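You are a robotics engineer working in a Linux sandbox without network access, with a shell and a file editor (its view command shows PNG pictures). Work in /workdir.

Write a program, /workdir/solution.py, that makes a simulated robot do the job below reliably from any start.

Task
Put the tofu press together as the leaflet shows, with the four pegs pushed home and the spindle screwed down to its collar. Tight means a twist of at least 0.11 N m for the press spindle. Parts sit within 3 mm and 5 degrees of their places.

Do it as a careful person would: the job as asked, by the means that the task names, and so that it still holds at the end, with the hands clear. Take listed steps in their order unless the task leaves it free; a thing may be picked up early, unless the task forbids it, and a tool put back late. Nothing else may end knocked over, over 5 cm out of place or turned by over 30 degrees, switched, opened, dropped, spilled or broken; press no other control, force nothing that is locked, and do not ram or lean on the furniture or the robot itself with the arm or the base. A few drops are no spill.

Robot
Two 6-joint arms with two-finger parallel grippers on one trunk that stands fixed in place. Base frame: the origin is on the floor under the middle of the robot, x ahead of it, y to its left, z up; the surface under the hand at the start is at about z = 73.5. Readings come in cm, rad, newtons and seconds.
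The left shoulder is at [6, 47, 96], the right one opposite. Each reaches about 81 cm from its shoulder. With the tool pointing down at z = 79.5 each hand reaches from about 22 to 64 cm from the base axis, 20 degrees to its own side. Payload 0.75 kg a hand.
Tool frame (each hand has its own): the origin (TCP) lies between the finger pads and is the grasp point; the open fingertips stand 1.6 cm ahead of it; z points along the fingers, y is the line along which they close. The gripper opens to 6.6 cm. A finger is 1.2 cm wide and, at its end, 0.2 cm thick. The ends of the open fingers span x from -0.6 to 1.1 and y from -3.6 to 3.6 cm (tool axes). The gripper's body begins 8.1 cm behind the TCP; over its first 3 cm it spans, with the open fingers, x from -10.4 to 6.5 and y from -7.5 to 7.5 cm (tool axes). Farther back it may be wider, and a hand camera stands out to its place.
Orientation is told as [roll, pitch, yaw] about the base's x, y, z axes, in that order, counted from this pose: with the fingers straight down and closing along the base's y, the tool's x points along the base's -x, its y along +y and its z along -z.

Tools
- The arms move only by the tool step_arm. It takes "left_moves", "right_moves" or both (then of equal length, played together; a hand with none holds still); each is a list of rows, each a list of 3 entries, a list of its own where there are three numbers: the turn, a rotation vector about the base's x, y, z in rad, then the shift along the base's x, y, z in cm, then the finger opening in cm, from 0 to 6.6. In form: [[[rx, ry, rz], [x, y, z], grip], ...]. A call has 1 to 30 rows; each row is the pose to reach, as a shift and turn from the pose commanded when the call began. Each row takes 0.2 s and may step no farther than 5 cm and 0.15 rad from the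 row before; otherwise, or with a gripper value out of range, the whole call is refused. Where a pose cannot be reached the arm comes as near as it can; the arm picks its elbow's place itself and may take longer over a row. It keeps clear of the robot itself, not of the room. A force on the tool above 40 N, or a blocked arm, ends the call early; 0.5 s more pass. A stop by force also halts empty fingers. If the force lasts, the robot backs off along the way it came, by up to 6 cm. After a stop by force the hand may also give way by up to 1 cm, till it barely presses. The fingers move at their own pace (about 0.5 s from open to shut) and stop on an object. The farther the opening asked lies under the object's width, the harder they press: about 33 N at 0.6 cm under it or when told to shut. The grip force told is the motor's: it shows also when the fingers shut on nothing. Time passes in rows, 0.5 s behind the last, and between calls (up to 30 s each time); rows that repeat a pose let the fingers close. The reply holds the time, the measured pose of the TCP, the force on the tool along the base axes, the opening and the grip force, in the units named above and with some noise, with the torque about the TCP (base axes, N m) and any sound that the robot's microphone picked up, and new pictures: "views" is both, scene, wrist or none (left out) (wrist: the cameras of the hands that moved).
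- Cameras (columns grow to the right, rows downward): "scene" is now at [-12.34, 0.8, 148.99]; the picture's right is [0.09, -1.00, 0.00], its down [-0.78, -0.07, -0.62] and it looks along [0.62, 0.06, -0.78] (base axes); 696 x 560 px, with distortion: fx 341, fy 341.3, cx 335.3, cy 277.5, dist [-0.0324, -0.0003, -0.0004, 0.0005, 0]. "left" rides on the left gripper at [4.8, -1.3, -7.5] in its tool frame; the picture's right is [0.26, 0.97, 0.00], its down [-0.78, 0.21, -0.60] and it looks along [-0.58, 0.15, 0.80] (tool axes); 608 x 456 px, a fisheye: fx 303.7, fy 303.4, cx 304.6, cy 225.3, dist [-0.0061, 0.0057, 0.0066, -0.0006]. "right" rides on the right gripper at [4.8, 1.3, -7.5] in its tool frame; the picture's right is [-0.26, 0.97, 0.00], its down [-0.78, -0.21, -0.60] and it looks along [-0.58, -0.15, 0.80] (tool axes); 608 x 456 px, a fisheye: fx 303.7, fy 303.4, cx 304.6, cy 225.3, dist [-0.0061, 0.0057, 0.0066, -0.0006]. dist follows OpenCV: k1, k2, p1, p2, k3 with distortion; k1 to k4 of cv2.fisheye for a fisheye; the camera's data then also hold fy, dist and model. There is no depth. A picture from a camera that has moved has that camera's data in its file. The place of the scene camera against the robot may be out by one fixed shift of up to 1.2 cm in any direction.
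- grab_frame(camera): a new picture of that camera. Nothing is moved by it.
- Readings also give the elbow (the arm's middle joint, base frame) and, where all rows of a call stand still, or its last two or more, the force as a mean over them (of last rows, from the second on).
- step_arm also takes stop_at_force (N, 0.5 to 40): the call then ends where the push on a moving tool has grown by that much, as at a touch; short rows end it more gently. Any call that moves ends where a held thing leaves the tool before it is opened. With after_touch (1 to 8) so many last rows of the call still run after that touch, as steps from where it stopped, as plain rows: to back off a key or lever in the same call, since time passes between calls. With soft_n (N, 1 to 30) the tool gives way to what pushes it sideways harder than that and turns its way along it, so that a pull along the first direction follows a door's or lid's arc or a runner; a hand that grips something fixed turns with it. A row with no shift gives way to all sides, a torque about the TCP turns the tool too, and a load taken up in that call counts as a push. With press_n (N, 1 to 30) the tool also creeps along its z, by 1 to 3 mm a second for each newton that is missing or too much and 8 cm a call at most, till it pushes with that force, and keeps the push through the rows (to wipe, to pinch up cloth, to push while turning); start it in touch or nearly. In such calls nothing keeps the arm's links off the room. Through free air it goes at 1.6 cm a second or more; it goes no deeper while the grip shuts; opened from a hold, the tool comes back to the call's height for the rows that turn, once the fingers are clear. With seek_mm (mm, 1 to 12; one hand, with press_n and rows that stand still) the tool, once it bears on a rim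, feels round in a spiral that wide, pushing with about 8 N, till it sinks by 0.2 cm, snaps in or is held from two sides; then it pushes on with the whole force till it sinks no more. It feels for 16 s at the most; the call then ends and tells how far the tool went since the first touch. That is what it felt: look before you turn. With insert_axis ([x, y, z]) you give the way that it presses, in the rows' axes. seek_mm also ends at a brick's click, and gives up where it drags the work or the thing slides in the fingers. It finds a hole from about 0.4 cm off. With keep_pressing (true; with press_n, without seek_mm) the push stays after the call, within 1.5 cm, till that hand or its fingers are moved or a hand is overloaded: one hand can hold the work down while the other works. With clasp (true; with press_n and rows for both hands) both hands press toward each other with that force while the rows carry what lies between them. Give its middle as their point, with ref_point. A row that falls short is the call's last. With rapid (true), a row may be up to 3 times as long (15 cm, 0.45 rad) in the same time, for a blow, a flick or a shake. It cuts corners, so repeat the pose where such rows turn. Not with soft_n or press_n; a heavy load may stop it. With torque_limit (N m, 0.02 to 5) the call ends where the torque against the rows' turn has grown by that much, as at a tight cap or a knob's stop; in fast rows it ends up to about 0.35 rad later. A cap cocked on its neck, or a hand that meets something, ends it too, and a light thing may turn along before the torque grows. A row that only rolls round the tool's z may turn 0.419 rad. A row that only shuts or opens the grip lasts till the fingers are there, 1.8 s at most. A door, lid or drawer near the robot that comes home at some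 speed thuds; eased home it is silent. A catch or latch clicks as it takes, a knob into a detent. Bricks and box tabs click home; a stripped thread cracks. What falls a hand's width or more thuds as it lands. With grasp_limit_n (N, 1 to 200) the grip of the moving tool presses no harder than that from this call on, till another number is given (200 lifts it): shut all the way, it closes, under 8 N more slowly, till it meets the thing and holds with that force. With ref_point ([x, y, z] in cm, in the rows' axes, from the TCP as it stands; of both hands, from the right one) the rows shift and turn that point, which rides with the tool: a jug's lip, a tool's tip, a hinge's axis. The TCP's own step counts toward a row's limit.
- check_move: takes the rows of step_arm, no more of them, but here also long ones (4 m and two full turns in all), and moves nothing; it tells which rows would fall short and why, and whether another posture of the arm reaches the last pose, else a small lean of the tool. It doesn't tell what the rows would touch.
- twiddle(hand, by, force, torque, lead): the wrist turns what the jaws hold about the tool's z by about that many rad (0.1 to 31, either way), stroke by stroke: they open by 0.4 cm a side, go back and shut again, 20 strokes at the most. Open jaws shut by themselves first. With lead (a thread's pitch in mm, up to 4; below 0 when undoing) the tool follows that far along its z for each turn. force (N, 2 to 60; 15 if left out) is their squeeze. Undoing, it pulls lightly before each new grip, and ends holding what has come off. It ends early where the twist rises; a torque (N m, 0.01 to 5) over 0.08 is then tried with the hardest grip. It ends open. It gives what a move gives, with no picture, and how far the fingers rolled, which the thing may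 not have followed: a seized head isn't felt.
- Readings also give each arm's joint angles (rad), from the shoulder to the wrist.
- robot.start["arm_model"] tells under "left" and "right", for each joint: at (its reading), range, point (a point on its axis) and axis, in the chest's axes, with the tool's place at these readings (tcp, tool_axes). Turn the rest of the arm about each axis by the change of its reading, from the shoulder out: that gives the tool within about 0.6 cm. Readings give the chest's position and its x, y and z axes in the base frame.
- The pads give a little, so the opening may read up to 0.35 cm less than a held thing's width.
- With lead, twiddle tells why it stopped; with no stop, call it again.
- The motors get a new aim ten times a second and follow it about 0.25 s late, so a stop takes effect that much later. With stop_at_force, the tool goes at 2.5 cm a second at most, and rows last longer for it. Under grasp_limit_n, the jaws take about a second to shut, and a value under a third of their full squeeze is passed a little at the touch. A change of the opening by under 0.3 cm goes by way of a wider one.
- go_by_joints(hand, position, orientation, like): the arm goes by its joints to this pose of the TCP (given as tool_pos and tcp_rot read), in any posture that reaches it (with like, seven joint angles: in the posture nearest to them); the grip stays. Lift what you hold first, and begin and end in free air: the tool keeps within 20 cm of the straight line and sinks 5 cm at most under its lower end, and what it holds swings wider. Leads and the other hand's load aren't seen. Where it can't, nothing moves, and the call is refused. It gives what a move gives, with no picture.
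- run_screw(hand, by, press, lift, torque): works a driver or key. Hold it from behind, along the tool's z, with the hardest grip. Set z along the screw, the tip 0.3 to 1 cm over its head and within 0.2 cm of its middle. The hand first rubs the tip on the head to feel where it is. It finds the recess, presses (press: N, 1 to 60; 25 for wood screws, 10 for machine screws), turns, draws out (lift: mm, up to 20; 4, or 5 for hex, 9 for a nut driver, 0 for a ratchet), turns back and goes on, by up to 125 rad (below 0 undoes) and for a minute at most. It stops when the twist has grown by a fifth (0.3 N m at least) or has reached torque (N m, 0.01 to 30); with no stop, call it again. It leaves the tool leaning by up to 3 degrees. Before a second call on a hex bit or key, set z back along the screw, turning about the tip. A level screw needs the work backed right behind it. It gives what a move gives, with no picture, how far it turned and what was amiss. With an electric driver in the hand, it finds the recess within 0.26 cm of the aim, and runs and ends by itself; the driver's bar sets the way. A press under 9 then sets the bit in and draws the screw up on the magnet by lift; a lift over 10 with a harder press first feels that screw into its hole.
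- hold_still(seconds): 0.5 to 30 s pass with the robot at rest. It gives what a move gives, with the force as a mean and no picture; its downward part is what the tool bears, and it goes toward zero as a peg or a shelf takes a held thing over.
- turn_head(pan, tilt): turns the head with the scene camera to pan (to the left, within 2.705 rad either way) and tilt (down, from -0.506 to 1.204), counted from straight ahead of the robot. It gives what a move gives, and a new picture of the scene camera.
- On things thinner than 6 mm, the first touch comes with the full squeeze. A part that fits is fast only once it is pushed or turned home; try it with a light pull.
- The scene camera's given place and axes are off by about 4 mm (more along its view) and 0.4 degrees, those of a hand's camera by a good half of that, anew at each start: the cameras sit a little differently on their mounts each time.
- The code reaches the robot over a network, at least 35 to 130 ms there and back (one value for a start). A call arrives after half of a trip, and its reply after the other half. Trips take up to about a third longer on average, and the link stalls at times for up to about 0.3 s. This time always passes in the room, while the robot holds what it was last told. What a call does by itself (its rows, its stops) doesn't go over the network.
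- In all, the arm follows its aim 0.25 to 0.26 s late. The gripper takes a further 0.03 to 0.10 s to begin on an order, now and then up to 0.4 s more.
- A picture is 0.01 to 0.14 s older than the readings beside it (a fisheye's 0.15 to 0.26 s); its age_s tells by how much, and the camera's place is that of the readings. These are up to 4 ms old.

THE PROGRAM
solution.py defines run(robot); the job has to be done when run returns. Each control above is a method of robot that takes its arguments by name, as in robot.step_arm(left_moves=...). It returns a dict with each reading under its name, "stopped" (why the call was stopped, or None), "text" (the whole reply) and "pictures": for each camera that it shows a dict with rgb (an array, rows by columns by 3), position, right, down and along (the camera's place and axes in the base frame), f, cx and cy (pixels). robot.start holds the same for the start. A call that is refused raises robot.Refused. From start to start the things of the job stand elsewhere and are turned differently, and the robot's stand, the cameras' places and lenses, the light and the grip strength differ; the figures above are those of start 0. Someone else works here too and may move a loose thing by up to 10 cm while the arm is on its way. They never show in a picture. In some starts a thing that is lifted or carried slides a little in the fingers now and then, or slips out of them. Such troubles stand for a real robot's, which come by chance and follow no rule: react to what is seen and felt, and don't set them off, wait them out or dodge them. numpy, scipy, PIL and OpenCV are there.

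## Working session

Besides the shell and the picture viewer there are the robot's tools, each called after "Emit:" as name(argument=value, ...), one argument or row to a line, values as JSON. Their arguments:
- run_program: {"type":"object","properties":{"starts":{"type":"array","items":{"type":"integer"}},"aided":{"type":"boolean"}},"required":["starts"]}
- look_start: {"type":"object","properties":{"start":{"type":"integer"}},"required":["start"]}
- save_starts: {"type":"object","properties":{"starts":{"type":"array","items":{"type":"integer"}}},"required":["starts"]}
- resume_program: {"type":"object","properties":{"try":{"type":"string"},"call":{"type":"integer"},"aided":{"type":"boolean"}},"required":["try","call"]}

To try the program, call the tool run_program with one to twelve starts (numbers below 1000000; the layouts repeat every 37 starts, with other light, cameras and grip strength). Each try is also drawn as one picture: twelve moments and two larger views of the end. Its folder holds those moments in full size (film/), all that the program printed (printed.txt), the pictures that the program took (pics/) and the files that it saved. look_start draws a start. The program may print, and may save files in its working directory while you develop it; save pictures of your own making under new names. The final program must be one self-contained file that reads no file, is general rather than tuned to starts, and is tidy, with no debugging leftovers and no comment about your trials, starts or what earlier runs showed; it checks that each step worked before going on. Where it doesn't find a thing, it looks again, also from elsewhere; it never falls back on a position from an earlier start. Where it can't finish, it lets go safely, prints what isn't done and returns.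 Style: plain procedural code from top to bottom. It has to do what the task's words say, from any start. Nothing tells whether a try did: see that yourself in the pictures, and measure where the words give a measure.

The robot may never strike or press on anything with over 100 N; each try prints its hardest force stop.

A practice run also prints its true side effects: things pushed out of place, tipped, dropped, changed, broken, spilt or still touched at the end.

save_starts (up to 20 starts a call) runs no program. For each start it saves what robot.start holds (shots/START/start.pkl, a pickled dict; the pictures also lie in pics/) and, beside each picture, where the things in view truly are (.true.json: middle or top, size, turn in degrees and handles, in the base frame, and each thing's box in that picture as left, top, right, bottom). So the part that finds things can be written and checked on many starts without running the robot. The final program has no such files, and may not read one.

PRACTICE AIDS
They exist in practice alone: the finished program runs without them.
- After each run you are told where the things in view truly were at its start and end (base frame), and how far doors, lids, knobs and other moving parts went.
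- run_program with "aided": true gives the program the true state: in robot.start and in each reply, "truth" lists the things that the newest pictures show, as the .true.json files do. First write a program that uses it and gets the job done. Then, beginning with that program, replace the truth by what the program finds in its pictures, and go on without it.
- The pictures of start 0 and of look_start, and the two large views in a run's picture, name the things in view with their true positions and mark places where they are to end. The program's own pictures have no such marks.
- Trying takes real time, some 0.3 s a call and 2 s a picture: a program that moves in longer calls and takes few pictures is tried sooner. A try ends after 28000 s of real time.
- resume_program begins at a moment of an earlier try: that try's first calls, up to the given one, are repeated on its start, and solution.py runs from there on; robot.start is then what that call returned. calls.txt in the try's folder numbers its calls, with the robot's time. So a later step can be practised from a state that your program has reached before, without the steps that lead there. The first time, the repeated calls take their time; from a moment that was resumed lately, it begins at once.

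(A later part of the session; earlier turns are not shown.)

View /workdir/dev/a.png

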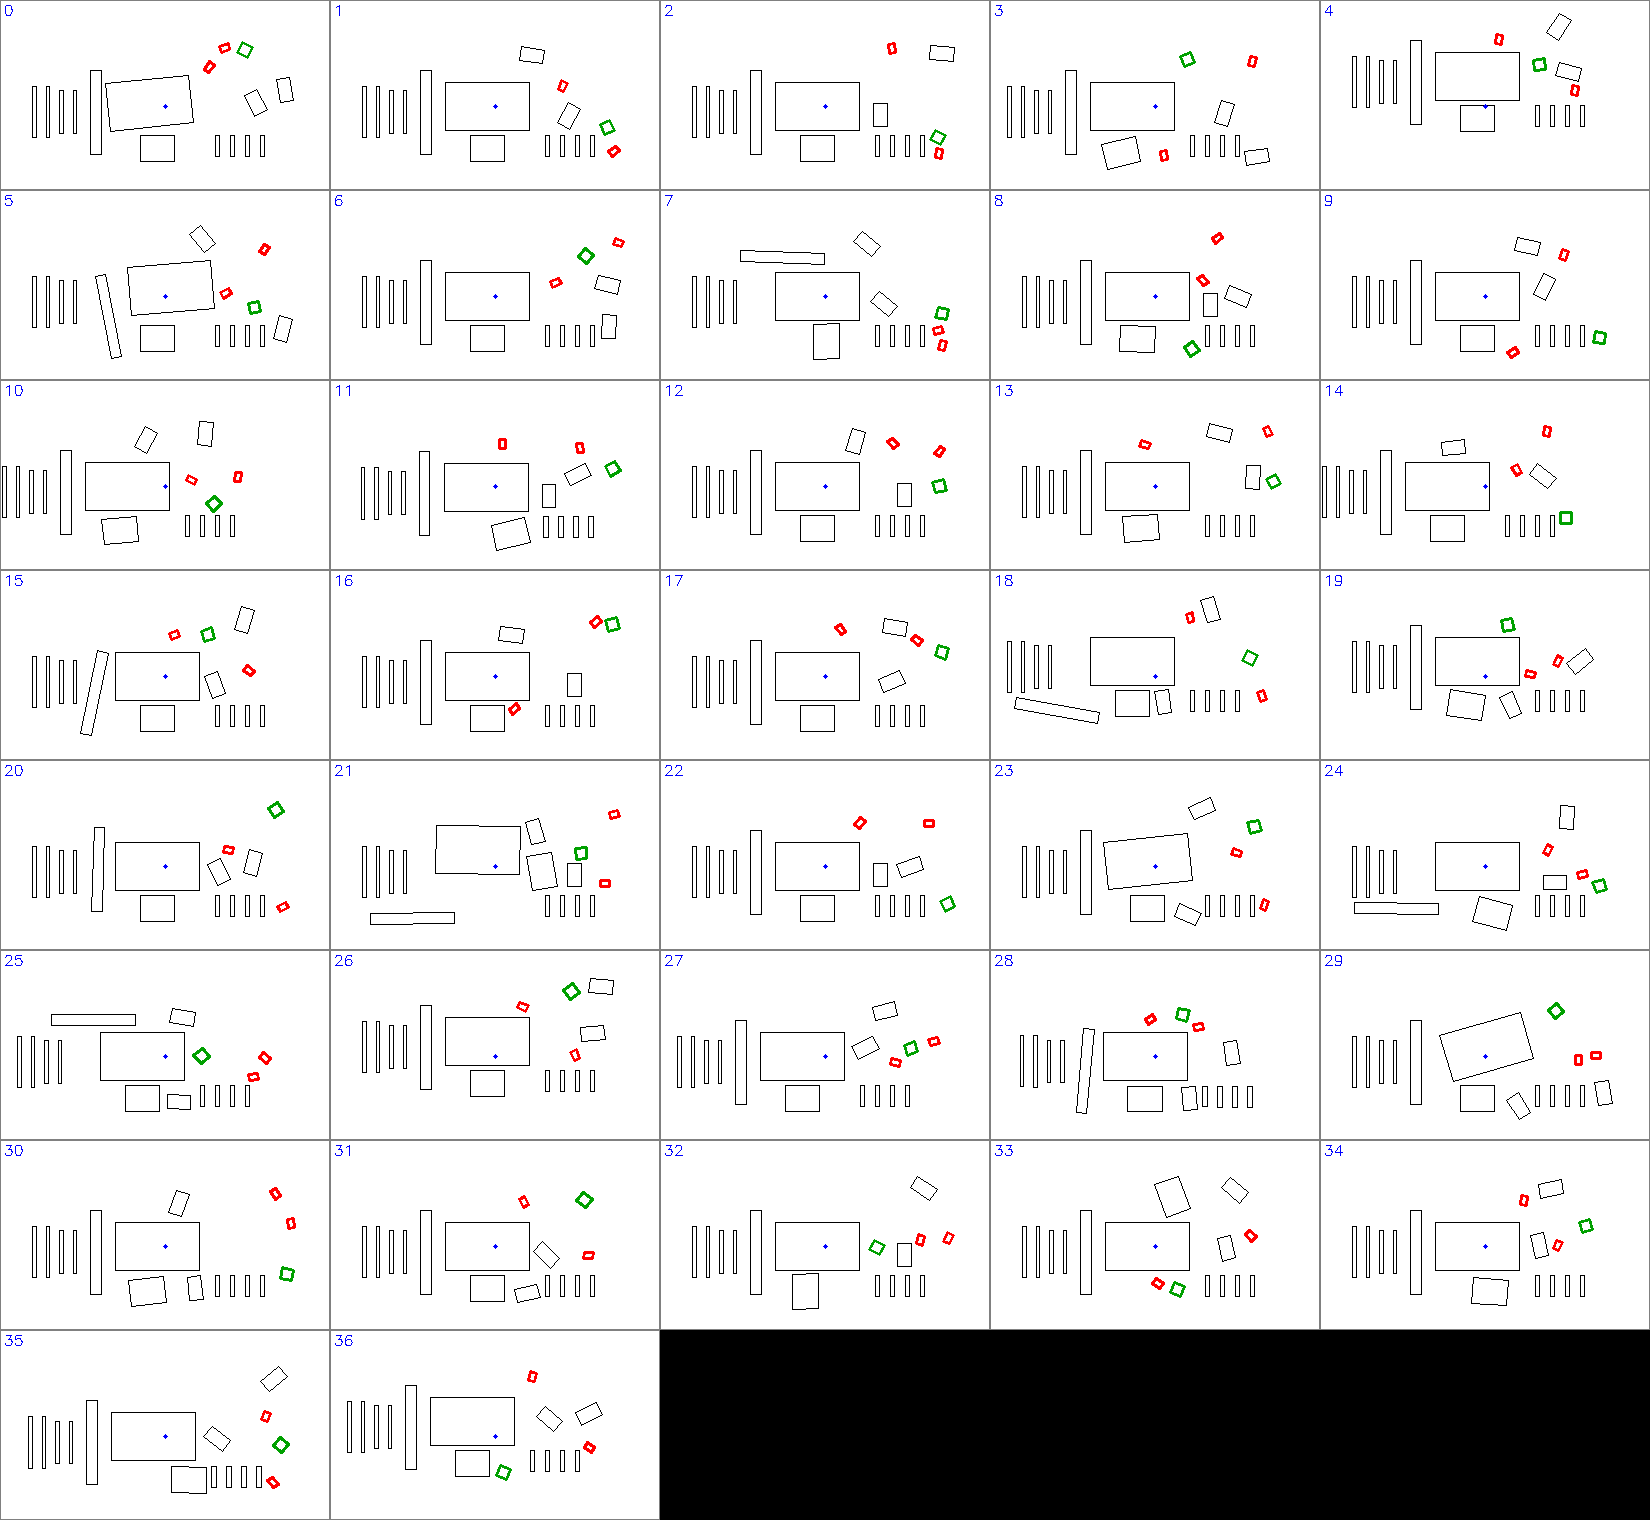

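```bash
cd /workdir; cat > dev/lib0.py <<'E'
import numpy as np, cv2, pickle, time
from scipy.spatial.transform import Rotation as Rot
R0=np.diag([-1.,1,-1])
def eul(r): return Rot.from_euler('xyz',r).as_matrix()@R0
S={}
LOG=[]
def init(robot):
    S['robot']=robot; S['r']=robot.start
    for h in ('left','right'):
        S[h]=dict(p=np.array(robot.start[h+'_tool_pos'],float),R=eul(robot.start[h+'_tcp_rot']),g=6.6)
def go(h,p=None,R=None,g=None,v=3.5,w=0.13,hold=0,**kw):
    c=S[h]; p=c['p'] if p is None else np.array(p,float); R=c['R'] if R is None else R; g=c['g'] if g is None else g
    while True:
        d=p-c['p']; rv=Rot.from_matrix(R@c['R'].T).as_rotvec()
        n=max(1,int(np.ceil(max(np.linalg.norm(d)/v,np.linalg.norm(rv)/w))))
        m=min(n,30-hold)
        rows=[[list(rv*(i+1)/n),list(d*(i+1)/n),g] for i in range(m)]
        if m==n: rows+=[rows[-1]]*hold
        r=S['robot'].step_arm(**{h+'_moves':rows},**kw)
        c['p']=c['p']+d*m/n; c['R']=Rot.from_rotvec(rv*m/n).as_matrix()@c['R']; c['g']=g
        S['r']=r
        LOG.append(dict(h=h,p=c['p'].copy(),R=c['R'].copy(),r={k:v for k,v in r.items() if k!='pictures'}))
        if m==n or r['stopped']: return r
PICS=[]
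def snap(c):
    r=S['robot'].grab_frame(camera=c)
    PICS.append(dict(cam=c,pic=r['pictures'][c],r={k:v for k,v in r.items() if k!='pictures'},last={k:v for k,v in S['r'].items() if k!='pictures'}))
    return r
def dump():
    pickle.dump(dict(log=LOG,pics=PICS),open('data.pkl','wb'))
E
cat dev/lib0.py > solution.py; cat >> solution.py <<'E'
def run(robot):
    init(robot)
    print([a for a in dir(robot) if not a.startswith('_')])
    r=go('right',[30,-35,112]); print(r['text']); print(r.keys())
    r=go('left',[45,16,100],eul([0,-0.6,0])); r=snap('left'); print(r['text']); print(r.keys())
    for y in (29,19,9):
        for z in (96,86):
            r=go('left',[61,y,z],eul([0,-0.75,-0.15]),hold=1); snap('left')
    go('left',[40,9,100],eul([0,0,0]))
    go('left',[30,40,112],eul([0,0,0]))
    snap('scene')
    dump()
E
```

```text
(no output)
```

Emit:
run_program(
  starts=[0],
  aided=true,
)

```text
start 0: the program ran to its end; ended at 19 s after 18 calls; force stops 0; side effects: none; picture: runs/003_start0/film.png
truly, at the start (base frame, cm): press bed middle [48.9, 5.1, 77.5], turned -84.0 degrees; long mould side middle [46.0, 43.5, 78.0], turned 0.0 degrees; short mould side middle [46.0, 34.5, 78.0], turned 0.0 degrees; drain slat middle [53.4, -40.0, 75.5], turned 100.0 degrees; press upright middle [60.9, -14.7, 83.5], turned 144.0 degrees; long mould side middle [46.0, 39.0, 78.0], turned 0.0 degrees; short mould side middle [46.0, 30.0, 78.0], turned 0.0 degrees; drain slat middle [49.1, -30.2, 75.5], turned 117.0 degrees; press upright middle [67.3, -19.9, 83.5], turned -73.0 degrees; locking peg middle [34.7, -17.5, 76.4], turned -90.0 degrees; locking peg middle [34.7, -22.5, 76.4], turned -90.0 degrees; locking peg middle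 [34.7, -27.5, 76.4], turned -90.0 degrees; locking peg middle [34.7, -32.5, 76.4], turned -90.0 degrees; press lid middle [33.8, 2.5, 77.3], turned -90.0 degrees; round pressure block middle [66.6, -26.7, 76.7], turned -118.0 degrees; press beam middle [46.0, 23.0, 75.8], turned 0.0 degrees
truly, at the end (base frame, cm): press bed middle [48.9, 5.1, 77.5], turned -84.0 degrees; long mould side middle [46.0, 43.5, 78.0], turned 0.0 degrees; short mould side middle [46.0, 34.5, 78.0], turned 0.0 degrees; drain slat middle [53.4, -40.0, 75.5], turned 100.0 degrees; press upright middle [60.9, -14.7, 83.5], turned 144.0 degrees; long mould side middle [46.0, 39.0, 78.0], turned 0.0 degrees; short mould side middle [46.0, 30.0, 78.0], turned 0.0 degrees; drain slat middle [49.1, -30.2, 75.5], turned 117.0 degrees; press upright middle [67.3, -19.9, 83.5], turned -73.0 degrees; locking peg middle [34.7, -17.5, 76.4], turned -90.0 degrees; locking peg middle [34.7, -22.5, 76.4], turned -90.0 degrees; locking peg middle [34.7, -27.5, 76.4], turned -90.0 degrees; locking peg middle [34.7, -32.5, 76.4], turned -90.0 degrees; press lid middle [33.8, 2.5, 77.3], turned -90.0 degrees; round pressure block middle [66.6, -26.7, 76.7], turned -118.0 degrees; press beam middle [46.0, 23.0, 75.8], turned 0.0 degrees
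['Refused', 'start']
t: 2.0
left_tool_pos: [33.88, 10.29, 104.57]
left_tcp_rot: [0.019, 0.011, -0.003]
left_force: [1.6, -0.3, 0.9]
left_ft_torque: [-0.06, 0.08, -0.06]
left_grip_width: 6.6
left_gripper_force: 0.1
left_joint angles: [0.922, 0.38, 0.0, 1.093, -0.002, 1.689, 0.918]
left_elbow: [16.1, 33.7, 121.6]
right_tool_pos: [30.0, -34.61, 112.55]
right_tcp_rot: [-0.005, 0.014, 0.002]
right_force: [6.6, 4.4, 4.6]
right_ft_torque: [0.09, -0.08, -0.13]
right_grip_width: 6.6
right_gripper_force: 0.1
right_joint angles: [0.475, -0.264, 0.0, 1.634, 0.002, 1.787, 0.471]
right_elbow: [4.11, -47.99, 126.51]
right joints allow a turn about the tool's z of: [2.443, -3.491]
chest position: [0.0, 0.0, 96.01]
chest axes: [[1.0, 0.0, 0.0], [0.0, 1.0, 0.0], [0.0, 0.0, 1.0]]
head pan, tilt: [0.094, 0.897]
dict_keys(['stopped', 'text', 't', 'left_tool_pos', 'left_tcp_rot', 'left_force', 'left_ft_torque', 'left_grip_width', 'left_gripper_force', 'left_joint angles', 'left_elbow', 'right_tool_pos', 'right_tcp_rot', 'right_force', 'right_ft_torque', 'right_grip_width', 'right_gripper_force', 'right_joint angles', 'right_elbow', "right joints allow a turn about the tool's z of", 'chest position', 'chest axes', 'head pan, tilt', 'truth', 'pictures'])
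taken
dict_keys(['stopped', 'text', 'taken', 'truth', 'pictures'])
```

```bash
cd /workdir; ls -R runs/003_start0 | head -70; cat runs/003_start0/calls.txt | cut -c1-200 | head; python3 -c "
import pickle,cv2,numpy as np
d=pickle.load(open('runs/003_start0/data.pkl','rb'))
print(d['pics'][1]['r'])
ims=[cv2.rotate(p['pic']['rgb'][:,:,::-1],cv2.ROTATE_180) for p in d['pics'][1:7]]
cv2.imwrite('dev/a.png',np.vstack([np.hstack(ims[0::2]),np.hstack(ims[1::2])]))
"
```

```text
runs/003_start0:
calls.txt
data.pkl
film
film.png
pics
printed.txt
solution.py

runs/003_start0/film:
00_0s.png
01_0s.png
02_6s.png
03_6s.png
04_11s.png
05_11s.png
06_17s.png
07_17s.png
08_19s.png
09_19s.png
10_19s.png
11_19s.png

runs/003_start0/pics:
000_left.json
000_left.png
000_right.json
000_right.png
000_scene.json
000_scene.png
003_left.json
003_left.png
006_left.json
006_left.png
008_left.json
008_left.png
010_left.json
010_left.png
012_left.json
012_left.png
015_left.json
015_left.png
017_left.json
017_left.png
021_scene.json
021_scene.png
1 2.0 s step_arm
2 3.6 s step_arm
3 3.7 s grab_frame
4 5.8 s step_arm
5 5.8 s grab_frame
6 7.3 s step_arm
7 7.4 s grab_frame
8 9.2 s step_arm
9 9.3 s grab_frame
10 10.8 s step_arm
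{'stopped': None, 'text': 'taken', 'taken': '', 'truth': [{'name': 'press bed', 'centre': [48.9, 5.1, 77.5], 'size': [28.0, 16.0, 5.6], 'yaw': -84.0, 'tilt': 0, 'foot_top_z': [74.7, 80.3]}, {'name': 'long mould side', 'centre': [46.0, 43.5, 78.0], 'size': [17.2, 1.1, 6.0], 'yaw': 0.0, 'tilt': 0, 'foot_top_z': [75.0, 81.0]}, {'name': 'short mould side', 'centre': [46.0, 34.5, 78.0], 'size': [14.2, 1.1, 6.0], 'yaw': 0.0, 'tilt': 0, 'foot_top_z': [75.0, 81.0]}, {'name': 'drain slat', 'centre': [53.4, -40.0, 75.5], 'size': [4.6, 7.8, 1.6], 'yaw': 100.0, 'tilt': 0, 'foot_top_z': [74.7, 76.3]}, {'name': 'press upright', 'centre': [60.9, -14.7, 83.5], 'size': [3.0, 2.0, 17.6], 'yaw': 144.0, 'tilt': 0, 'foot_top_z': [74.7, 92.3]}, {'name': 'long mould side', 'centre': [46.0, 39.0, 78.0], 'size': [17.2, 1.1, 6.0], 'yaw': 0.0, 'tilt': 0, 'foot_top_z': [75.0, 81.0]}, {'name': 'short mould side', 'centre': [46.0, 30.0, 78.0], 'size': [14.2, 1.1, 6.0], 'yaw': 0.0, 'tilt': 0, 'foot_top_z': [75.0, 81.0]}, {'name': 'drain slat', 'centre': [49.1, -30.2, 75.5], 'size': [4.6, 7.8, 1.6], 'yaw': 117.0, 'tilt': 0, 'foot_top_z': [74.7, 76.3]}, {'name': 'press upright', 'centre': [67.3, -19.9, 83.5], 'size': [3.0, 2.0, 17.6], 'yaw': -73.0, 'tilt': 0, 'foot_top_z': [74.7, 92.3]}, {'name': 'locking peg', 'centre': [34.7, -17.5, 76.4], 'size': [1.6, 6.8, 1.6], 'yaw': -90.0, 'tilt': 0, 'foot_top_z': [75.6, 77.2]}, {'name': 'locking peg', 'centre': [34.7, -22.5, 76.4], 'size': [1.6, 6.8, 1.6], 'yaw': -90.0, 'tilt': 0, 'foot_top_z': [75.6, 77.2]}, {'name': 'locking peg', 'centre': [34.7, -27.5, 76.4], 'size': [1.6, 6.8, 1.6], 'yaw': -90.0, 'tilt': 0, 'foot_top_z': [75.6, 77.2]}, {'name': 'locking peg', 'centre': [34.7, -32.5, 76.4], 'size': [1.6, 6.8, 1.6], 'yaw': -90.0, 'tilt': 0, 'foot_top_z': [75.6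, 77.2]}, {'name': 'press lid', 'centre': [33.8, 2.5, 77.3], 'size': [11.6, 8.6, 5.2], 'yaw': -90.0, 'tilt': 0, 'foot_top_z': [74.7, 79.9]}, {'name': 'round pressure block', 'centre': [66.6, -26.7, 76.7], 'size': [3.6, 3.6, 4.0], 'yaw': -118.0, 'tilt': 0, 'foot_top_z': [74.7, 78.7]}, {'name': 'press beam', 'centre': [46.0, 23.0, 75.8], 'size': [28.0, 3.6, 2.2], 'yaw': 0.0, 'tilt': 0, 'foot_top_z': [74.7, 76.9]}]}
```

View /workdir/dev/a.png

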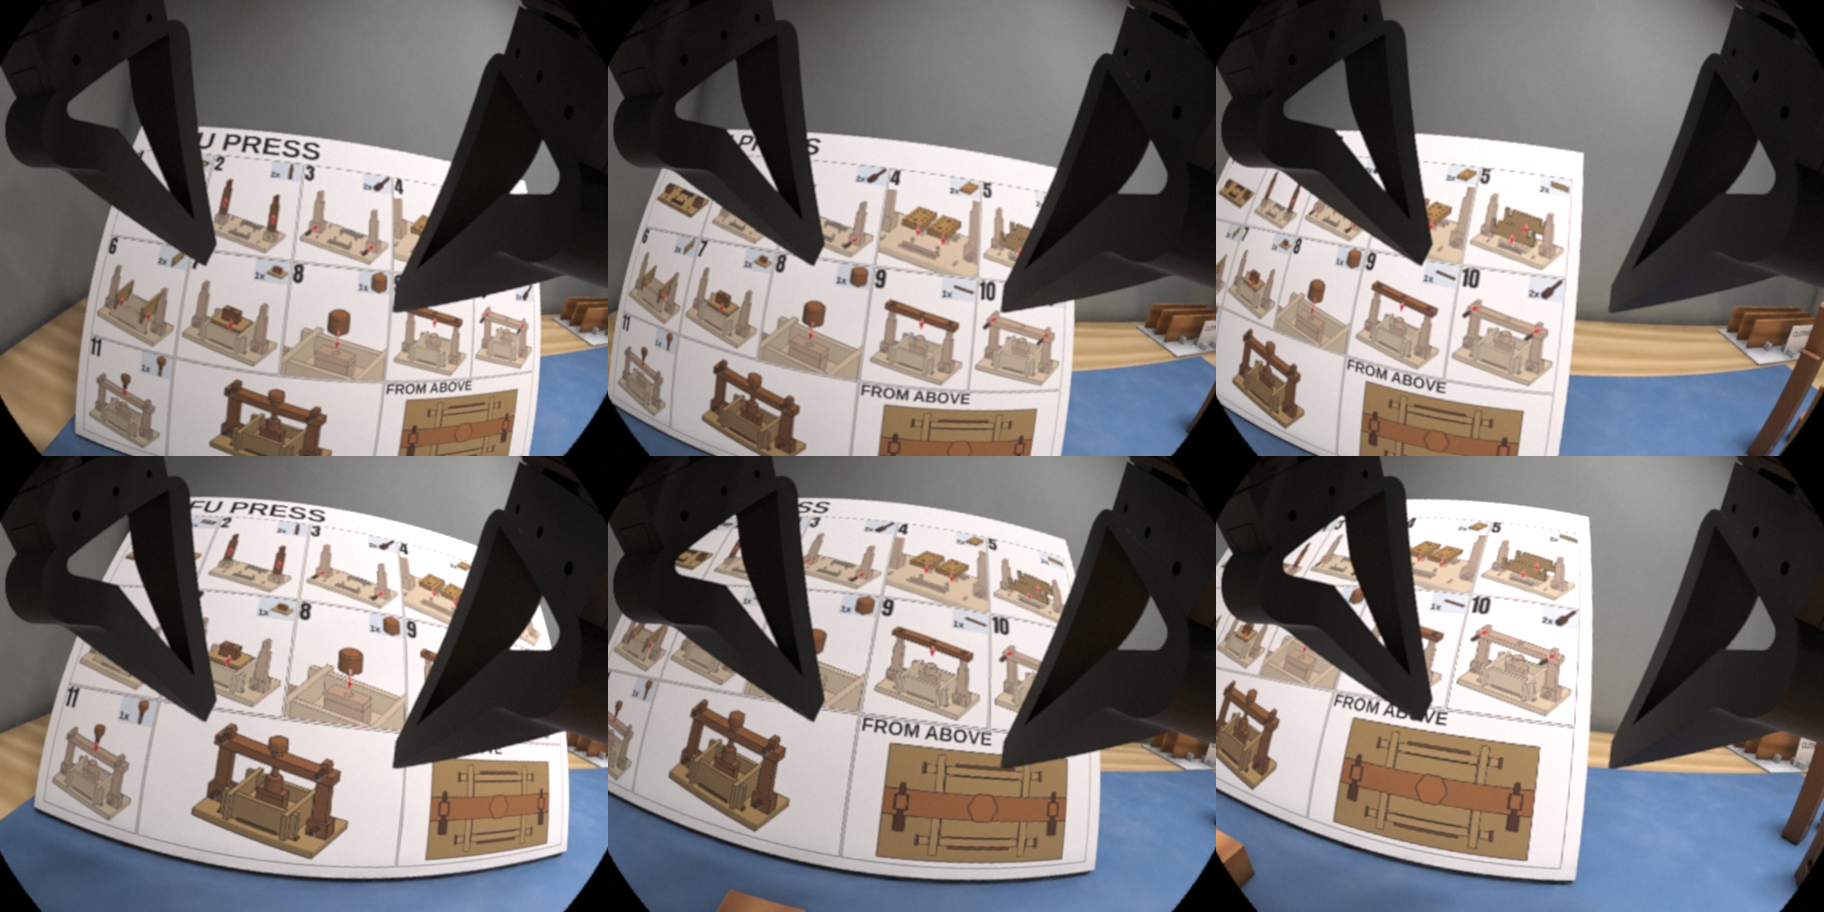

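```bash
cd /workdir; cat > dev/cam.py <<'E'
import numpy as np, cv2
def camR(p): return np.array([p['right'],p['down'],p['along']],float)
def proj(p,X,R=None,C=None):
    R=camR(p) if R is None else R; C=np.array(p['position']) if C is None else C
    Y=(np.asarray(X,float)-C)@R.T; d=p['dist']
    if p['model']=='fisheye':
        r=np.hypot(Y[...,0],Y[...,1])+1e-12; t=np.arctan2(r,Y[...,2]); t2=t*t
        s=t*(1+t2*(d[0]+t2*(d[1]+t2*(d[2]+t2*d[3]))))/r
        x,y=Y[...,0]*s,Y[...,1]*s
    else:
        a,b=Y[...,0]/Y[...,2],Y[...,1]/Y[...,2]; r2=a*a+b*b; k=1+r2*(d[0]+r2*(d[1]+r2*d[4]))
        x=a*k+2*d[2]*a*b+d[3]*(r2+2*a*a); y=b*k+d[2]*(r2+2*b*b)+2*d[3]*a*b
    return np.stack([p['cx']+p['f']*x,p['cy']+p['fy']*y],-1)
def ray(p,uv,R=None):
    R=camR(p) if R is None else R
    uv=np.asarray(uv,float); x=(uv[...,0]-p['cx'])/p['f']; y=(uv[...,1]-p['cy'])/p['fy']; d=p['dist']
    if p['model']=='fisheye':
        td=np.hypot(x,y)+1e-12; t=td.copy()
        for _ in range(8):
            t2=t*t; t=td/(1+t2*(d[0]+t2*(d[1]+t2*(d[2]+t2*d[3]))))
        v=np.stack([np.sin(t)*x/td,np.sin(t)*y/td,np.cos(t)],-1)
    else:
        a,b=x,y
        for _ in range(8):
            r2=a*a+b*b; k=1+r2*(d[0]+r2*(d[1]+r2*d[4]))
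            a,b=(x-2*d[2]*a*b-d[3]*(r2+2*a*a))/k,(y-d[2]*(r2+2*b*b)-2*d[3]*a*b)/k
        v=np.stack([a,b,np.ones_like(a)],-1); v/=np.linalg.norm(v,axis=-1,keepdims=True)
    return v@R
def tri(obs):
    A=np.zeros((3,3));b=np.zeros(3)
    for p,uv in obs:
        d=ray(p,uv);M=np.eye(3)-np.outer(d,d);A+=M;b+=M@np.array(p['position'])
    return np.linalg.solve(A,b)
E
python3 -c "
import sys; sys.path.insert(0,'dev')
from cam import *
import pickle
d=pickle.load(open('runs/003_start0/data.pkl','rb'))
P=[p['pic'] for p in d['pics'][1:7]]
f=lambda u,v:(607-u,455-v)
print(tri([(P[4],f(1583-1216,153)),(P[5],f(1588-1216,516-456)),(P[3],f(1066-608,540-456))]))
print(tri([(P[1],f(566,851-456)),(P[5],f(1575-1216,880-456)),(P[3],f(1093-608,871-456))]))
"

```

```text
[ 81.1287552    5.67949283 100.78404582]
[65.47726616  4.34291596 75.66679389]
```

```bash
cd /workdir; cat >> dev/lib0.py <<'E'
def lookpose(h,target,dist,R):
    s=1 if h=='left' else -1
    a=np.array([-0.54,0.146*s,0.83]); c=np.array([4.8,-1.3*s,-7.5])
    return np.array(target,float)-R@(c+a*dist)
E
cat dev/lib0.py > solution.py; cat >> solution.py <<'E'
def run(robot):
    init(robot)
    go('right',[30,-35,112])
    R=eul([0,-0.5,-0.15])
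    go('left',[50,16,100],R)
    for t in ([77,24,94],[77,16,94],[77,9,94],[73.5,36,88],[73.5,12,88],[69.5,12,81],[69.5,27,81]):
        go('left',lookpose('left',t,16.5,R),R,hold=1); snap('left')
    go('left',[45,20,95],eul([0,0,0]))
    def L(h,t,d,e):
        R=eul(e); p=lookpose(h,t,d,R)
        r=go(h,p,R,hold=1); print(p.round(1),r[h+'_tool_pos'],r['stopped']); snap(h)
    L('left',[46,32,79],17,[0,0,0])
    L('left',[46,30,78],17,[0,-0.3,1.2])
    go('left',[46,36,95],eul([0,0,0]))
    L('left',[46,43.5,78],17,[0,-0.3,-1.6])
    L('left',[46,38,80],15,[0,0.6,-1.6])
    L('left',[46,23,77],20,[0,0.3,-1.6])
    L('left',[35,23,77],13,[0,0.3,-1.6])
    L('left',[48,2.5,77],19,[0,0.6,0])
    L('left',[48,2.5,77],15,[0,0,0])
    L('left',[48,14,79],15,[0,0,0])
    L('left',[48,14,80],13,[0,0.6,0])
    L('left',[34,2.5,79],15,[0,0,0])
    L('left',[34,2.5,79],15,[0,0.6,0])
    go('left',[30,40,112],eul([0,0,0]))
    snap('scene')
    L('right',[34.7,-25,77],14,[0,0,0])
    L('right',[34.7,-25,77],14,[0,0.6,0])
    L('right',[49,-30,76],14,[0,0.4,0])
    L('right',[49,-30,76],14,[0,0,0])
    L('right',[60.9,-14.7,89],16,[0,-0.6,0.3])
    L('right',[60.9,-14.7,79],17,[0,-0.5,0.3])
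    L('right',[63,-33,79],19,[0,-0.4,0.3])
    dump()
E
```

```text
(no output)
```

Emit:
run_program(
  starts=[0],
  aided=true,
)

```text
start 0: the program ran to its end; ended at 66 s after 58 calls; force stops 0; side effects: none; picture: runs/004_start0/film.png
truly, at the start (base frame, cm): press bed middle [48.9, 5.1, 77.5], turned -84.0 degrees; long mould side middle [46.0, 43.5, 78.0], turned 0.0 degrees; short mould side middle [46.0, 34.5, 78.0], turned 0.0 degrees; drain slat middle [53.4, -40.0, 75.5], turned 100.0 degrees; press upright middle [60.9, -14.7, 83.5], turned 144.0 degrees; long mould side middle [46.0, 39.0, 78.0], turned 0.0 degrees; short mould side middle [46.0, 30.0, 78.0], turned 0.0 degrees; drain slat middle [49.1, -30.2, 75.5], turned 117.0 degrees; press upright middle [67.3, -19.9, 83.5], turned -73.0 degrees; locking peg middle [34.7, -17.5, 76.4], turned -90.0 degrees; locking peg middle [34.7, -22.5, 76.4], turned -90.0 degrees; locking peg middle [34.7, -27.5, 76.4], turned -90.0 degrees; locking peg middle [34.7, -32.5, 76.4], turned -90.0 degrees; press lid middle [33.8, 2.5, 77.3], turned -90.0 degrees; round pressure block middle [66.6, -26.7, 76.7], turned -118.0 degrees; press beam middle [46.0, 23.0, 75.8], turned 0.0 degrees
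truly, at the end (base frame, cm): press bed middle [48.9, 5.1, 77.5], turned -84.0 degrees; long mould side middle [46.0, 43.5, 78.0], turned 0.0 degrees; short mould side middle [46.0, 34.5, 78.0], turned 0.0 degrees; drain slat middle [53.4, -40.0, 75.5], turned 100.0 degrees; press upright middle [60.9, -14.7, 83.5], turned 144.0 degrees; long mould side middle [46.0, 39.0, 78.0], turned 0.0 degrees; short mould side middle [46.0, 30.0, 78.0], turned 0.0 degrees; drain slat middle [49.1, -30.2, 75.5], turned 117.0 degrees; press upright middle [67.3, -19.9, 83.5], turned -73.0 degrees; locking peg middle [34.7, -17.5, 76.4], turned -90.0 degrees; locking peg middle [34.7, -22.5, 76.4], turned -90.0 degrees; locking peg middle [34.7, -27.5, 76.4], turned -90.0 degrees; locking peg middle [34.7, -32.5, 76.4], turned -90.0 degrees; press lid middle [33.8, 2.5, 77.3], turned -90.0 degrees; round pressure block middle [66.6, -26.7, 76.7], turned -118.0 degrees; press beam middle [46.0, 23.0, 75.8], turned 0.0 degrees
[41.6 30.8 85.6] [39.9, 44.4, 86.62] None
[44.9 23.9 83. ] [42.36, 37.83, 83.73] None
[45.  49.7 83. ] [43.6, 56.77, 85.73] stopped in row 13 (left hand): the arm was blocked (hand on something outside); the commanded pose is now the measured one
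[45.1 38.  85.9] [43.54, 45.55, 88.74] None
[44.5 26.1 87.5] [43.03, 33.81, 90.31] None
[34.4 24.2 80.8] [33.29, 31.73, 83.6] None
[48.2  1.  86.9] [43.55, 13.61, 88.03] None
[44.7  1.6 82. ] [40.24, 14.49, 82.31] None
[44.7 13.1 84. ] [40.13, 25.6, 84.75] None
[48.  13.4 84. ] [43.43, 25.93, 85.27] None
[30.7  1.6 84. ] [26.61, 14.13, 84.8] None
[34.1  1.6 84.9] [29.72, 14.23, 86.35] None
[ 31.9 -24.3  81.1] [31.96, -24.57, 81.78] None
[ 34.7 -24.3  82. ] [34.24, -24.34, 82.49] None
[ 48.1 -29.3  80.9] [47.11, -29.18, 81.13] None
[ 46.2 -29.3  80.1] [45.72, -29.49, 79.67] None
[ 54.4 -15.6  91.6] [53.83, -15.99, 91.12] None
[ 53.9 -15.6  82.7] [53.43, -15.63, 83.15] None
[ 54.7 -34.   84.5] [54.3, -33.79, 84.02] None
```

```bash
cd /workdir; python3 -c "
import pickle,cv2,numpy as np
d=pickle.load(open('runs/004_start0/data.pkl','rb'))
for l in d['log'][:12]: print(l['p'].round(1),l['r'][l['h']+'_tool_pos'],l['r']['stopped'])
ims=[cv2.rotate(p['pic']['rgb'][:,:,::-1],cv2.ROTATE_180) for p in d['pics'] if p['cam']!='scene']
print(len(ims))
cv2.imwrite('dev/a.png',np.vstack([np.hstack(ims[0:3]),np.hstack(ims[4:7])]))
cv2.imwrite('dev/b.png',np.vstack([np.hstack([ims[i] for i in r]) for r in ([7,8,10],[13,14,19],[21,23,25])]))
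"
```

```text
[ 30. -35. 112.] [29.99, -34.64, 112.57] None
[ 50.  16. 100.] [49.94, 15.94, 99.6] None
[70.3 23.9 97.5] [68.35, 23.37, 97.19] None
[70.3 15.9 97.5] [68.4, 23.34, 97.21] None
[70.3  8.9 97.5] [68.35, 23.22, 97.13] None
[66.8 35.9 91.5] [64.69, 49.71, 90.82] None
[66.8 11.9 91.5] [64.37, 25.76, 91.32] None
[62.8 11.9 84.5] [60.33, 26.21, 83.36] None
[62.8 26.9 84.5] [60.36, 40.42, 83.77] None
[45. 20. 95.] [43.23, 33.9, 95.21] None
[41.6 30.8 85.6] [39.9, 44.4, 86.62] None
[44.9 23.9 83. ] [42.36, 37.83, 83.73] None
26
```

View /workdir/dev/a.png

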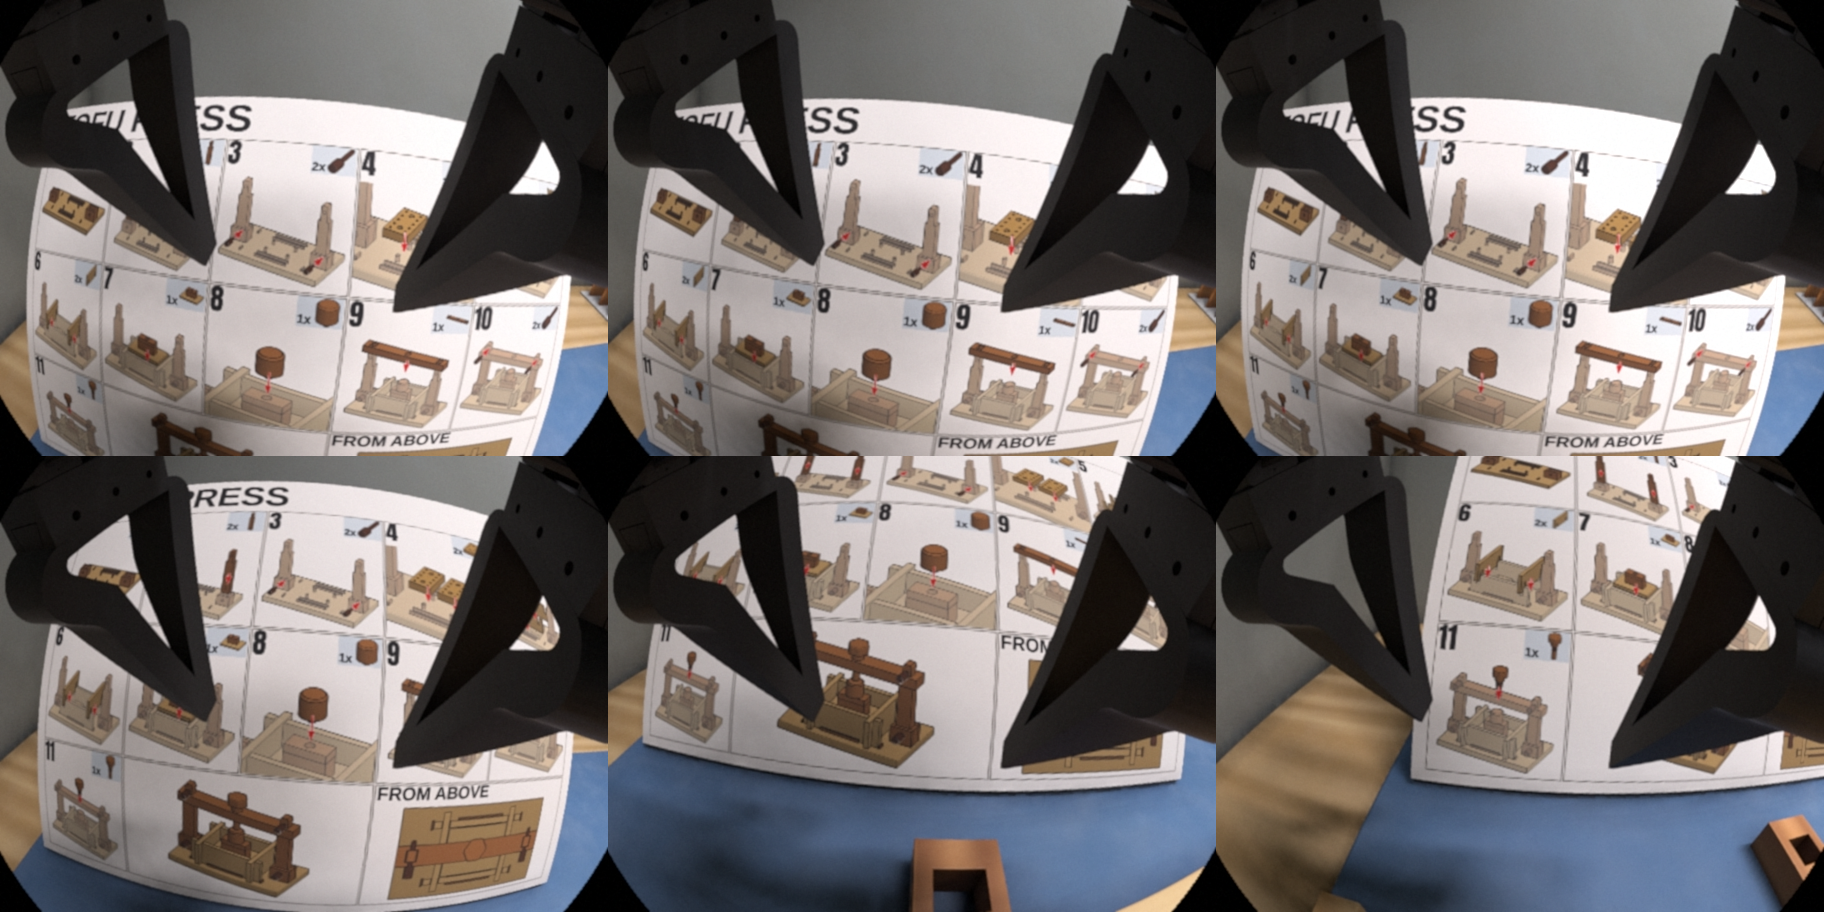

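View /workdir/dev/b.png

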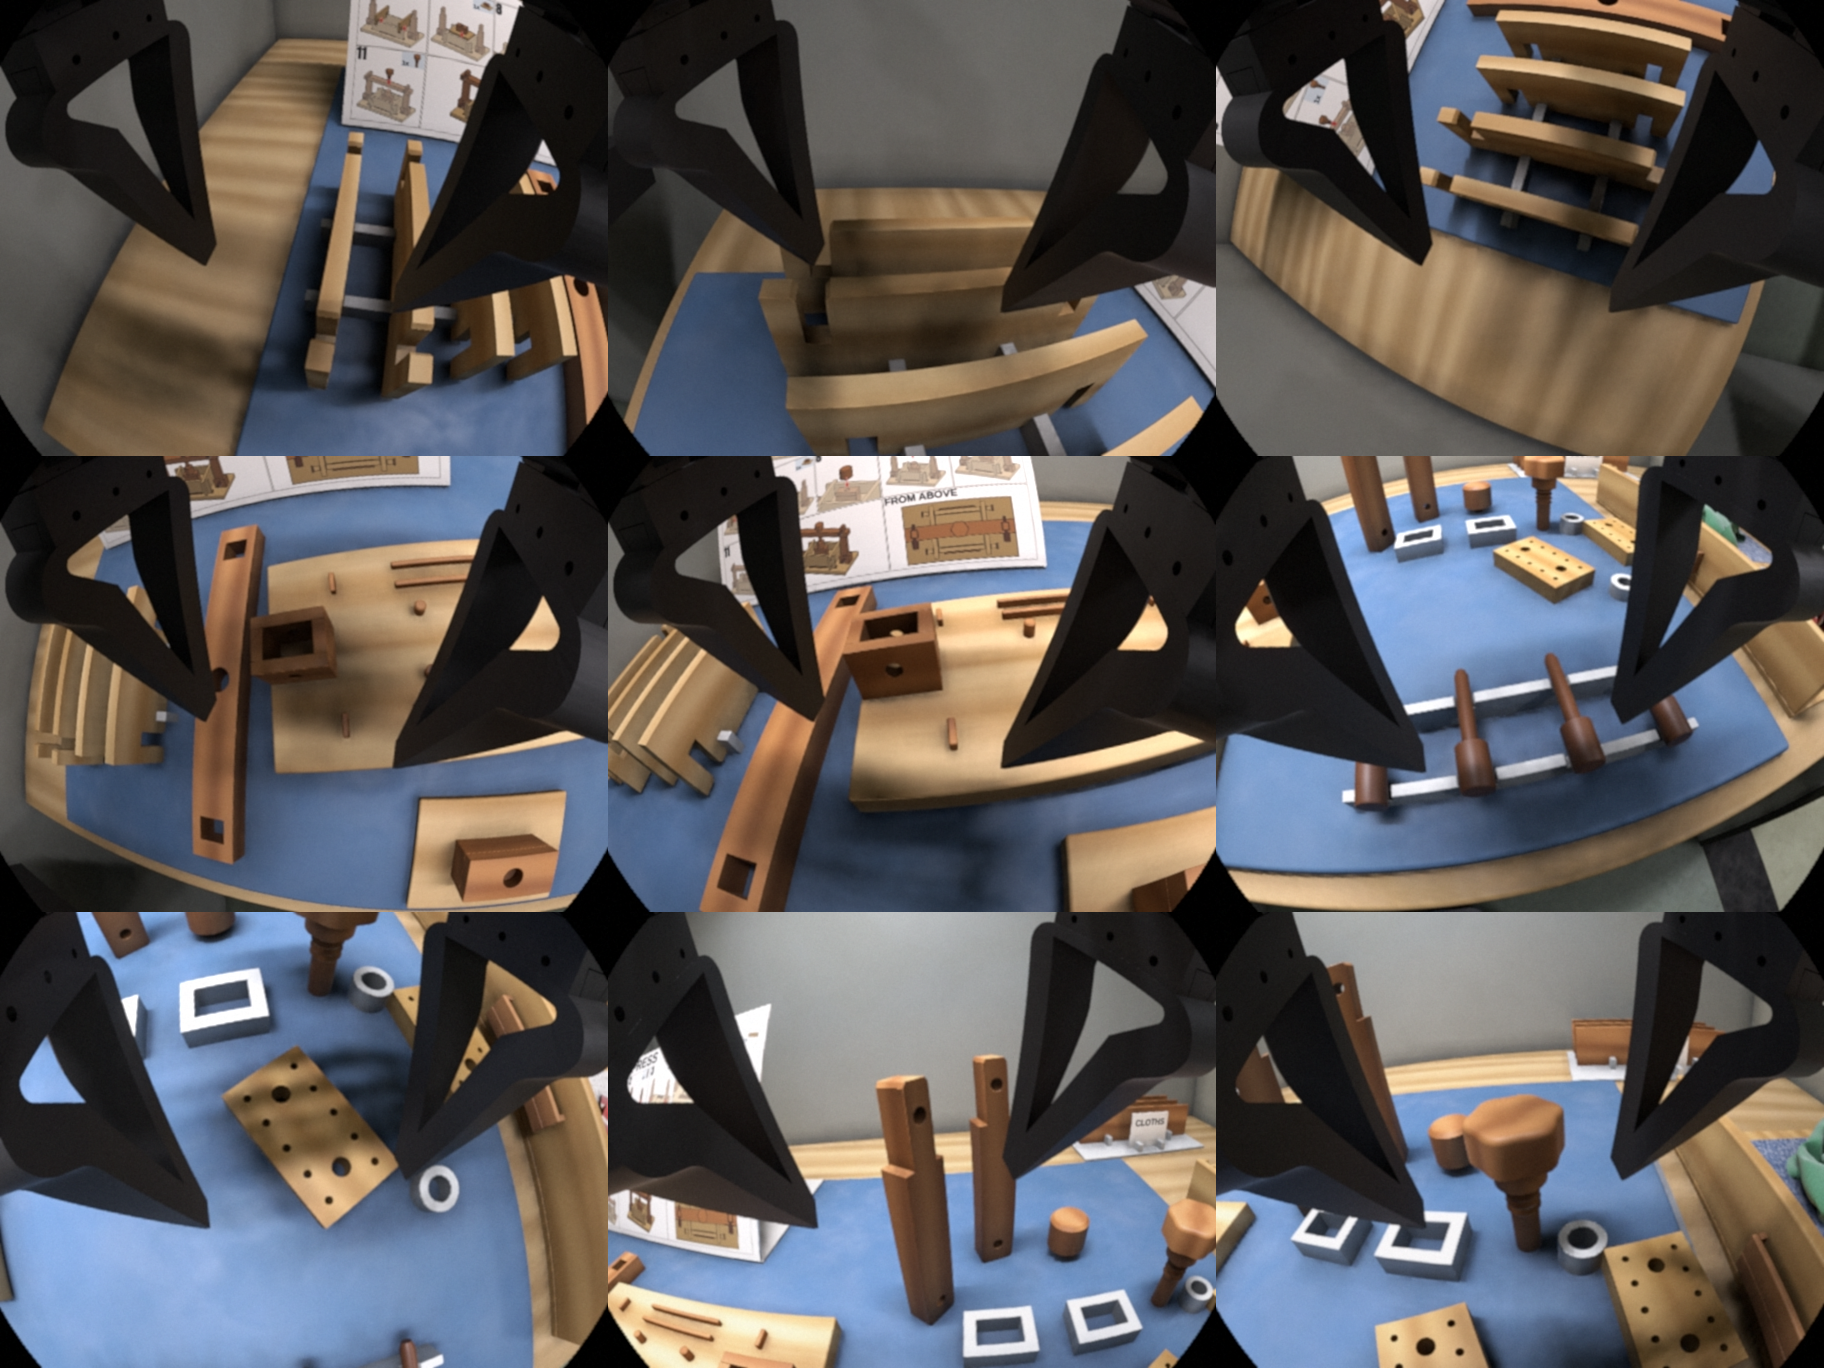

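```bash
cd /workdir; python3 -c "
import pickle,cv2,numpy as np
d=pickle.load(open('runs/004_start0/data.pkl','rb'))
print(d['log'][2]['r']['text']); print([k for k in d['log'][2]['r']][-8:])
print(d['log'][3]['r']['text'][-600:])
for s in (0,1,2,3):
    a=pickle.load(open(f'shots/{s}/start.pkl','rb'))
    for h in ('left','right'):
        P=np.array(a['arm_model'][h]['point']+[a['arm_model'][h]['tcp']]); print(P[1],np.linalg.norm(np.diff(P,axis=0),axis=1).round(2))
    print({c:(p['f'],p['cx'],p['cy'],p['dist'],p['rgb'].shape) for c,p in a['pictures'].items()})
"; ls -la --time-style=full-iso runs/004_start0 runs/004_start0/pics | head -20
```

```text
t: 6.1
left_tool_pos: [68.35, 23.37, 97.19]
left_tcp_rot: [-0.011, -0.487, -0.15]
left_force: [-11.2, 4.3, -1.2]
left_ft_torque: [-0.03, -0.14, 0.14]
left_grip_width: 6.6
left_gripper_force: 0.0
left_joint angles: [0.393, 1.011, 0.0, 0.291, -0.105, 1.363, 0.236]
left_elbow: [32.42, 36.1, 106.91]
left hand out of reach, approached as far as the arm can: row 7 (row 7: the arm is stretched; short by 1.9 cm and 0.0 rad)
right_tool_pos: [29.96, -34.72, 112.51]
right_tcp_rot: [-0.007, 0.014, 0.003]
right_force: [3.4, 4.0, 2.5]
right_ft_torque: [0.07, -0.06, -0.11]
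right_grip_width: 6.6
right_gripper_force: 0.0
right_joint angles: [0.473, -0.265, 0.0, 1.637, 0.0, 1.787, 0.469]
right_elbow: [4.11, -47.99, 126.51]
left joints allow a turn about the tool's z of: [3.142, -2.793]
chest position: [0.0, 0.0, 96.01]
chest axes: [[1.0, 0.0, 0.0], [0.0, 1.0, 0.0], [0.0, 0.0, 1.0]]
head pan, tilt: [0.094, 0.897]
['right_gripper_force', 'right_joint angles', 'right_elbow', "left joints allow a turn about the tool's z of", 'chest position', 'chest axes', 'head pan, tilt', 'truth']
 out of reach, approached as far as the arm can: row 1 (row 1: the arm is stretched; short by 2.3 cm and 0.0 rad)
right_tool_pos: [29.96, -34.73, 112.51]
right_tcp_rot: [-0.007, 0.016, 0.003]
right_force: [3.1, 3.5, 2.4]
right_ft_torque: [0.1, -0.06, -0.12]
right_grip_width: 6.6
right_gripper_force: 0.1
right_joint angles: [0.473, -0.267, 0.0, 1.637, 0.0, 1.789, 0.469]
right_elbow: [4.11, -47.99, 126.51]
left joints allow a turn about the tool's z of: [3.142, -2.793]
chest position: [0.0, 0.0, 96.01]
chest axes: [[1.0, 0.0, 0.0], [0.0, 1.0, 0.0], [0.0, 0.0, 1.0]]
head pan, tilt: [0.094, 0.897]
[ 6. 47.  0.] [ 4.8   0.   30.59 20.   10.01 10.47  9.5 ]
[  6. -47.   0.] [ 4.81  0.   30.59 20.   10.   10.47  9.5 ]
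{'scene': (341.0, 335.3, 277.5, array([-0.0324, -0.0003, -0.0004,  0.0005,  0.    ]), (560, 696, 3)), 'right': (303.7, 304.6, 225.3, array([-0.0061,  0.0057,  0.0066, -0.0006]), (456, 608, 3)), 'left': (303.7, 304.6, 225.3, array([-0.0061,  0.0057,  0.0066, -0.0006]), (456, 608, 3))}
[ 6. 47.  0.] [ 4.8   0.   30.59 20.   10.   10.47  9.5 ]
[  6. -47.   0.] [ 4.81  0.   30.58 20.   10.   10.47  9.5 ]
{'scene': (299.6, 335.3, 277.5, array([-0.0324, -0.0003, -0.0004,  0.0005,  0.    ]), (560, 696, 3)), 'right': (303.7, 304.6, 225.3, array([-0.0061,  0.0057,  0.0066, -0.0006]), (456, 608, 3)), 'left': (303.7, 304.6, 225.3, array([-0.0061,  0.0057,  0.0066, -0.0006]), (456, 608, 3))}
[ 6. 47.  0.] [ 4.8   0.   30.58 20.01 10.   10.47  9.5 ]
[  6. -47.   0.] [ 4.81  0.   30.59 20.   10.   10.48  9.49]
{'scene': (353.7, 335.3, 277.5, array([-0.0324, -0.0003, -0.0004,  0.0005,  0.    ]), (560, 696, 3)), 'right': (303.7, 304.6, 225.3, array([-0.0061,  0.0057,  0.0066, -0.0006]), (456, 608, 3)), 'left': (303.7, 304.6, 225.3, array([-0.0061,  0.0057,  0.0066, -0.0006]), (456, 608, 3))}
[ 6. 47.  0.] [ 4.8   0.   30.59 20.   10.   10.47  9.5 ]
[  6. -47.   0.] [ 4.81  0.   30.59 19.99 10.   10.47  9.5 ]
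{'scene': (364.8, 335.3, 277.5, array([-0.0324, -0.0003, -0.0004,  0.0005,  0.    ]), (560, 696, 3)), 'right': (303.7, 304.6, 225.3, array([-0.0061,  0.0057,  0.0066, -0.0006]), (456, 608, 3)), 'left': (303.7, 304.6, 225.3, array([-0.0061,  0.0057,  0.0066, -0.0006]), (456, 608, 3))}
runs/004_start0:
total 23588
drwxr-xr-x 4 agent agent     4096 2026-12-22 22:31:28.722754045 +0000 .
drwxr-xr-x 4 agent agent     4096 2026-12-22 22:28:33.622746660 +0000 ..
-rw-r--r-- 1 agent agent     1139 1970-01-01 00:00:00.000000000 +0000 calls.txt
-rw-r--r-- 1 agent agent 23016393 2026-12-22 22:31:14.114753429 +0000 data.pkl
drwxr-xr-x 2 agent agent     4096 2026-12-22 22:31:28.710754045 +0000 film
-rw-r--r-- 1 agent agent  1103380 1970-01-01 00:00:00.000000000 +0000 film.png
drwxr-xr-x 2 agent agent     4096 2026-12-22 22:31:14.093457112 +0000 pics
-rw-r--r-- 1 agent agent      975 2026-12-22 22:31:12.504401875 +0000 printed.txt
-rw-r--r-- 1 agent agent     2964 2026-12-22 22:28:33.626752267 +0000 solution.py

runs/004_start0/pics:
total 10864
drwxr-xr-x 2 agent agent   4096 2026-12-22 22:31:14.093457112 +0000 .
drwxr-xr-x 4 agent agent   4096 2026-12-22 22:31:28.722754045 +0000 ..
-rw-r--r-- 1 agent agent    268 1970-01-01 00:00:00.000000000 +0000 000_left.json
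-rw-r--r-- 1 agent agent 372848 1970-01-01 00:00:00.000000000 +0000 000_left.png
-rw-r--r-- 1 agent agent    276 1970-01-01 00:00:00.000000000 +0000 000_right.json
-rw-r--r-- 1 agent agent 376194 1970-01-01 00:00:00.000000000 +0000 000_right.png
```

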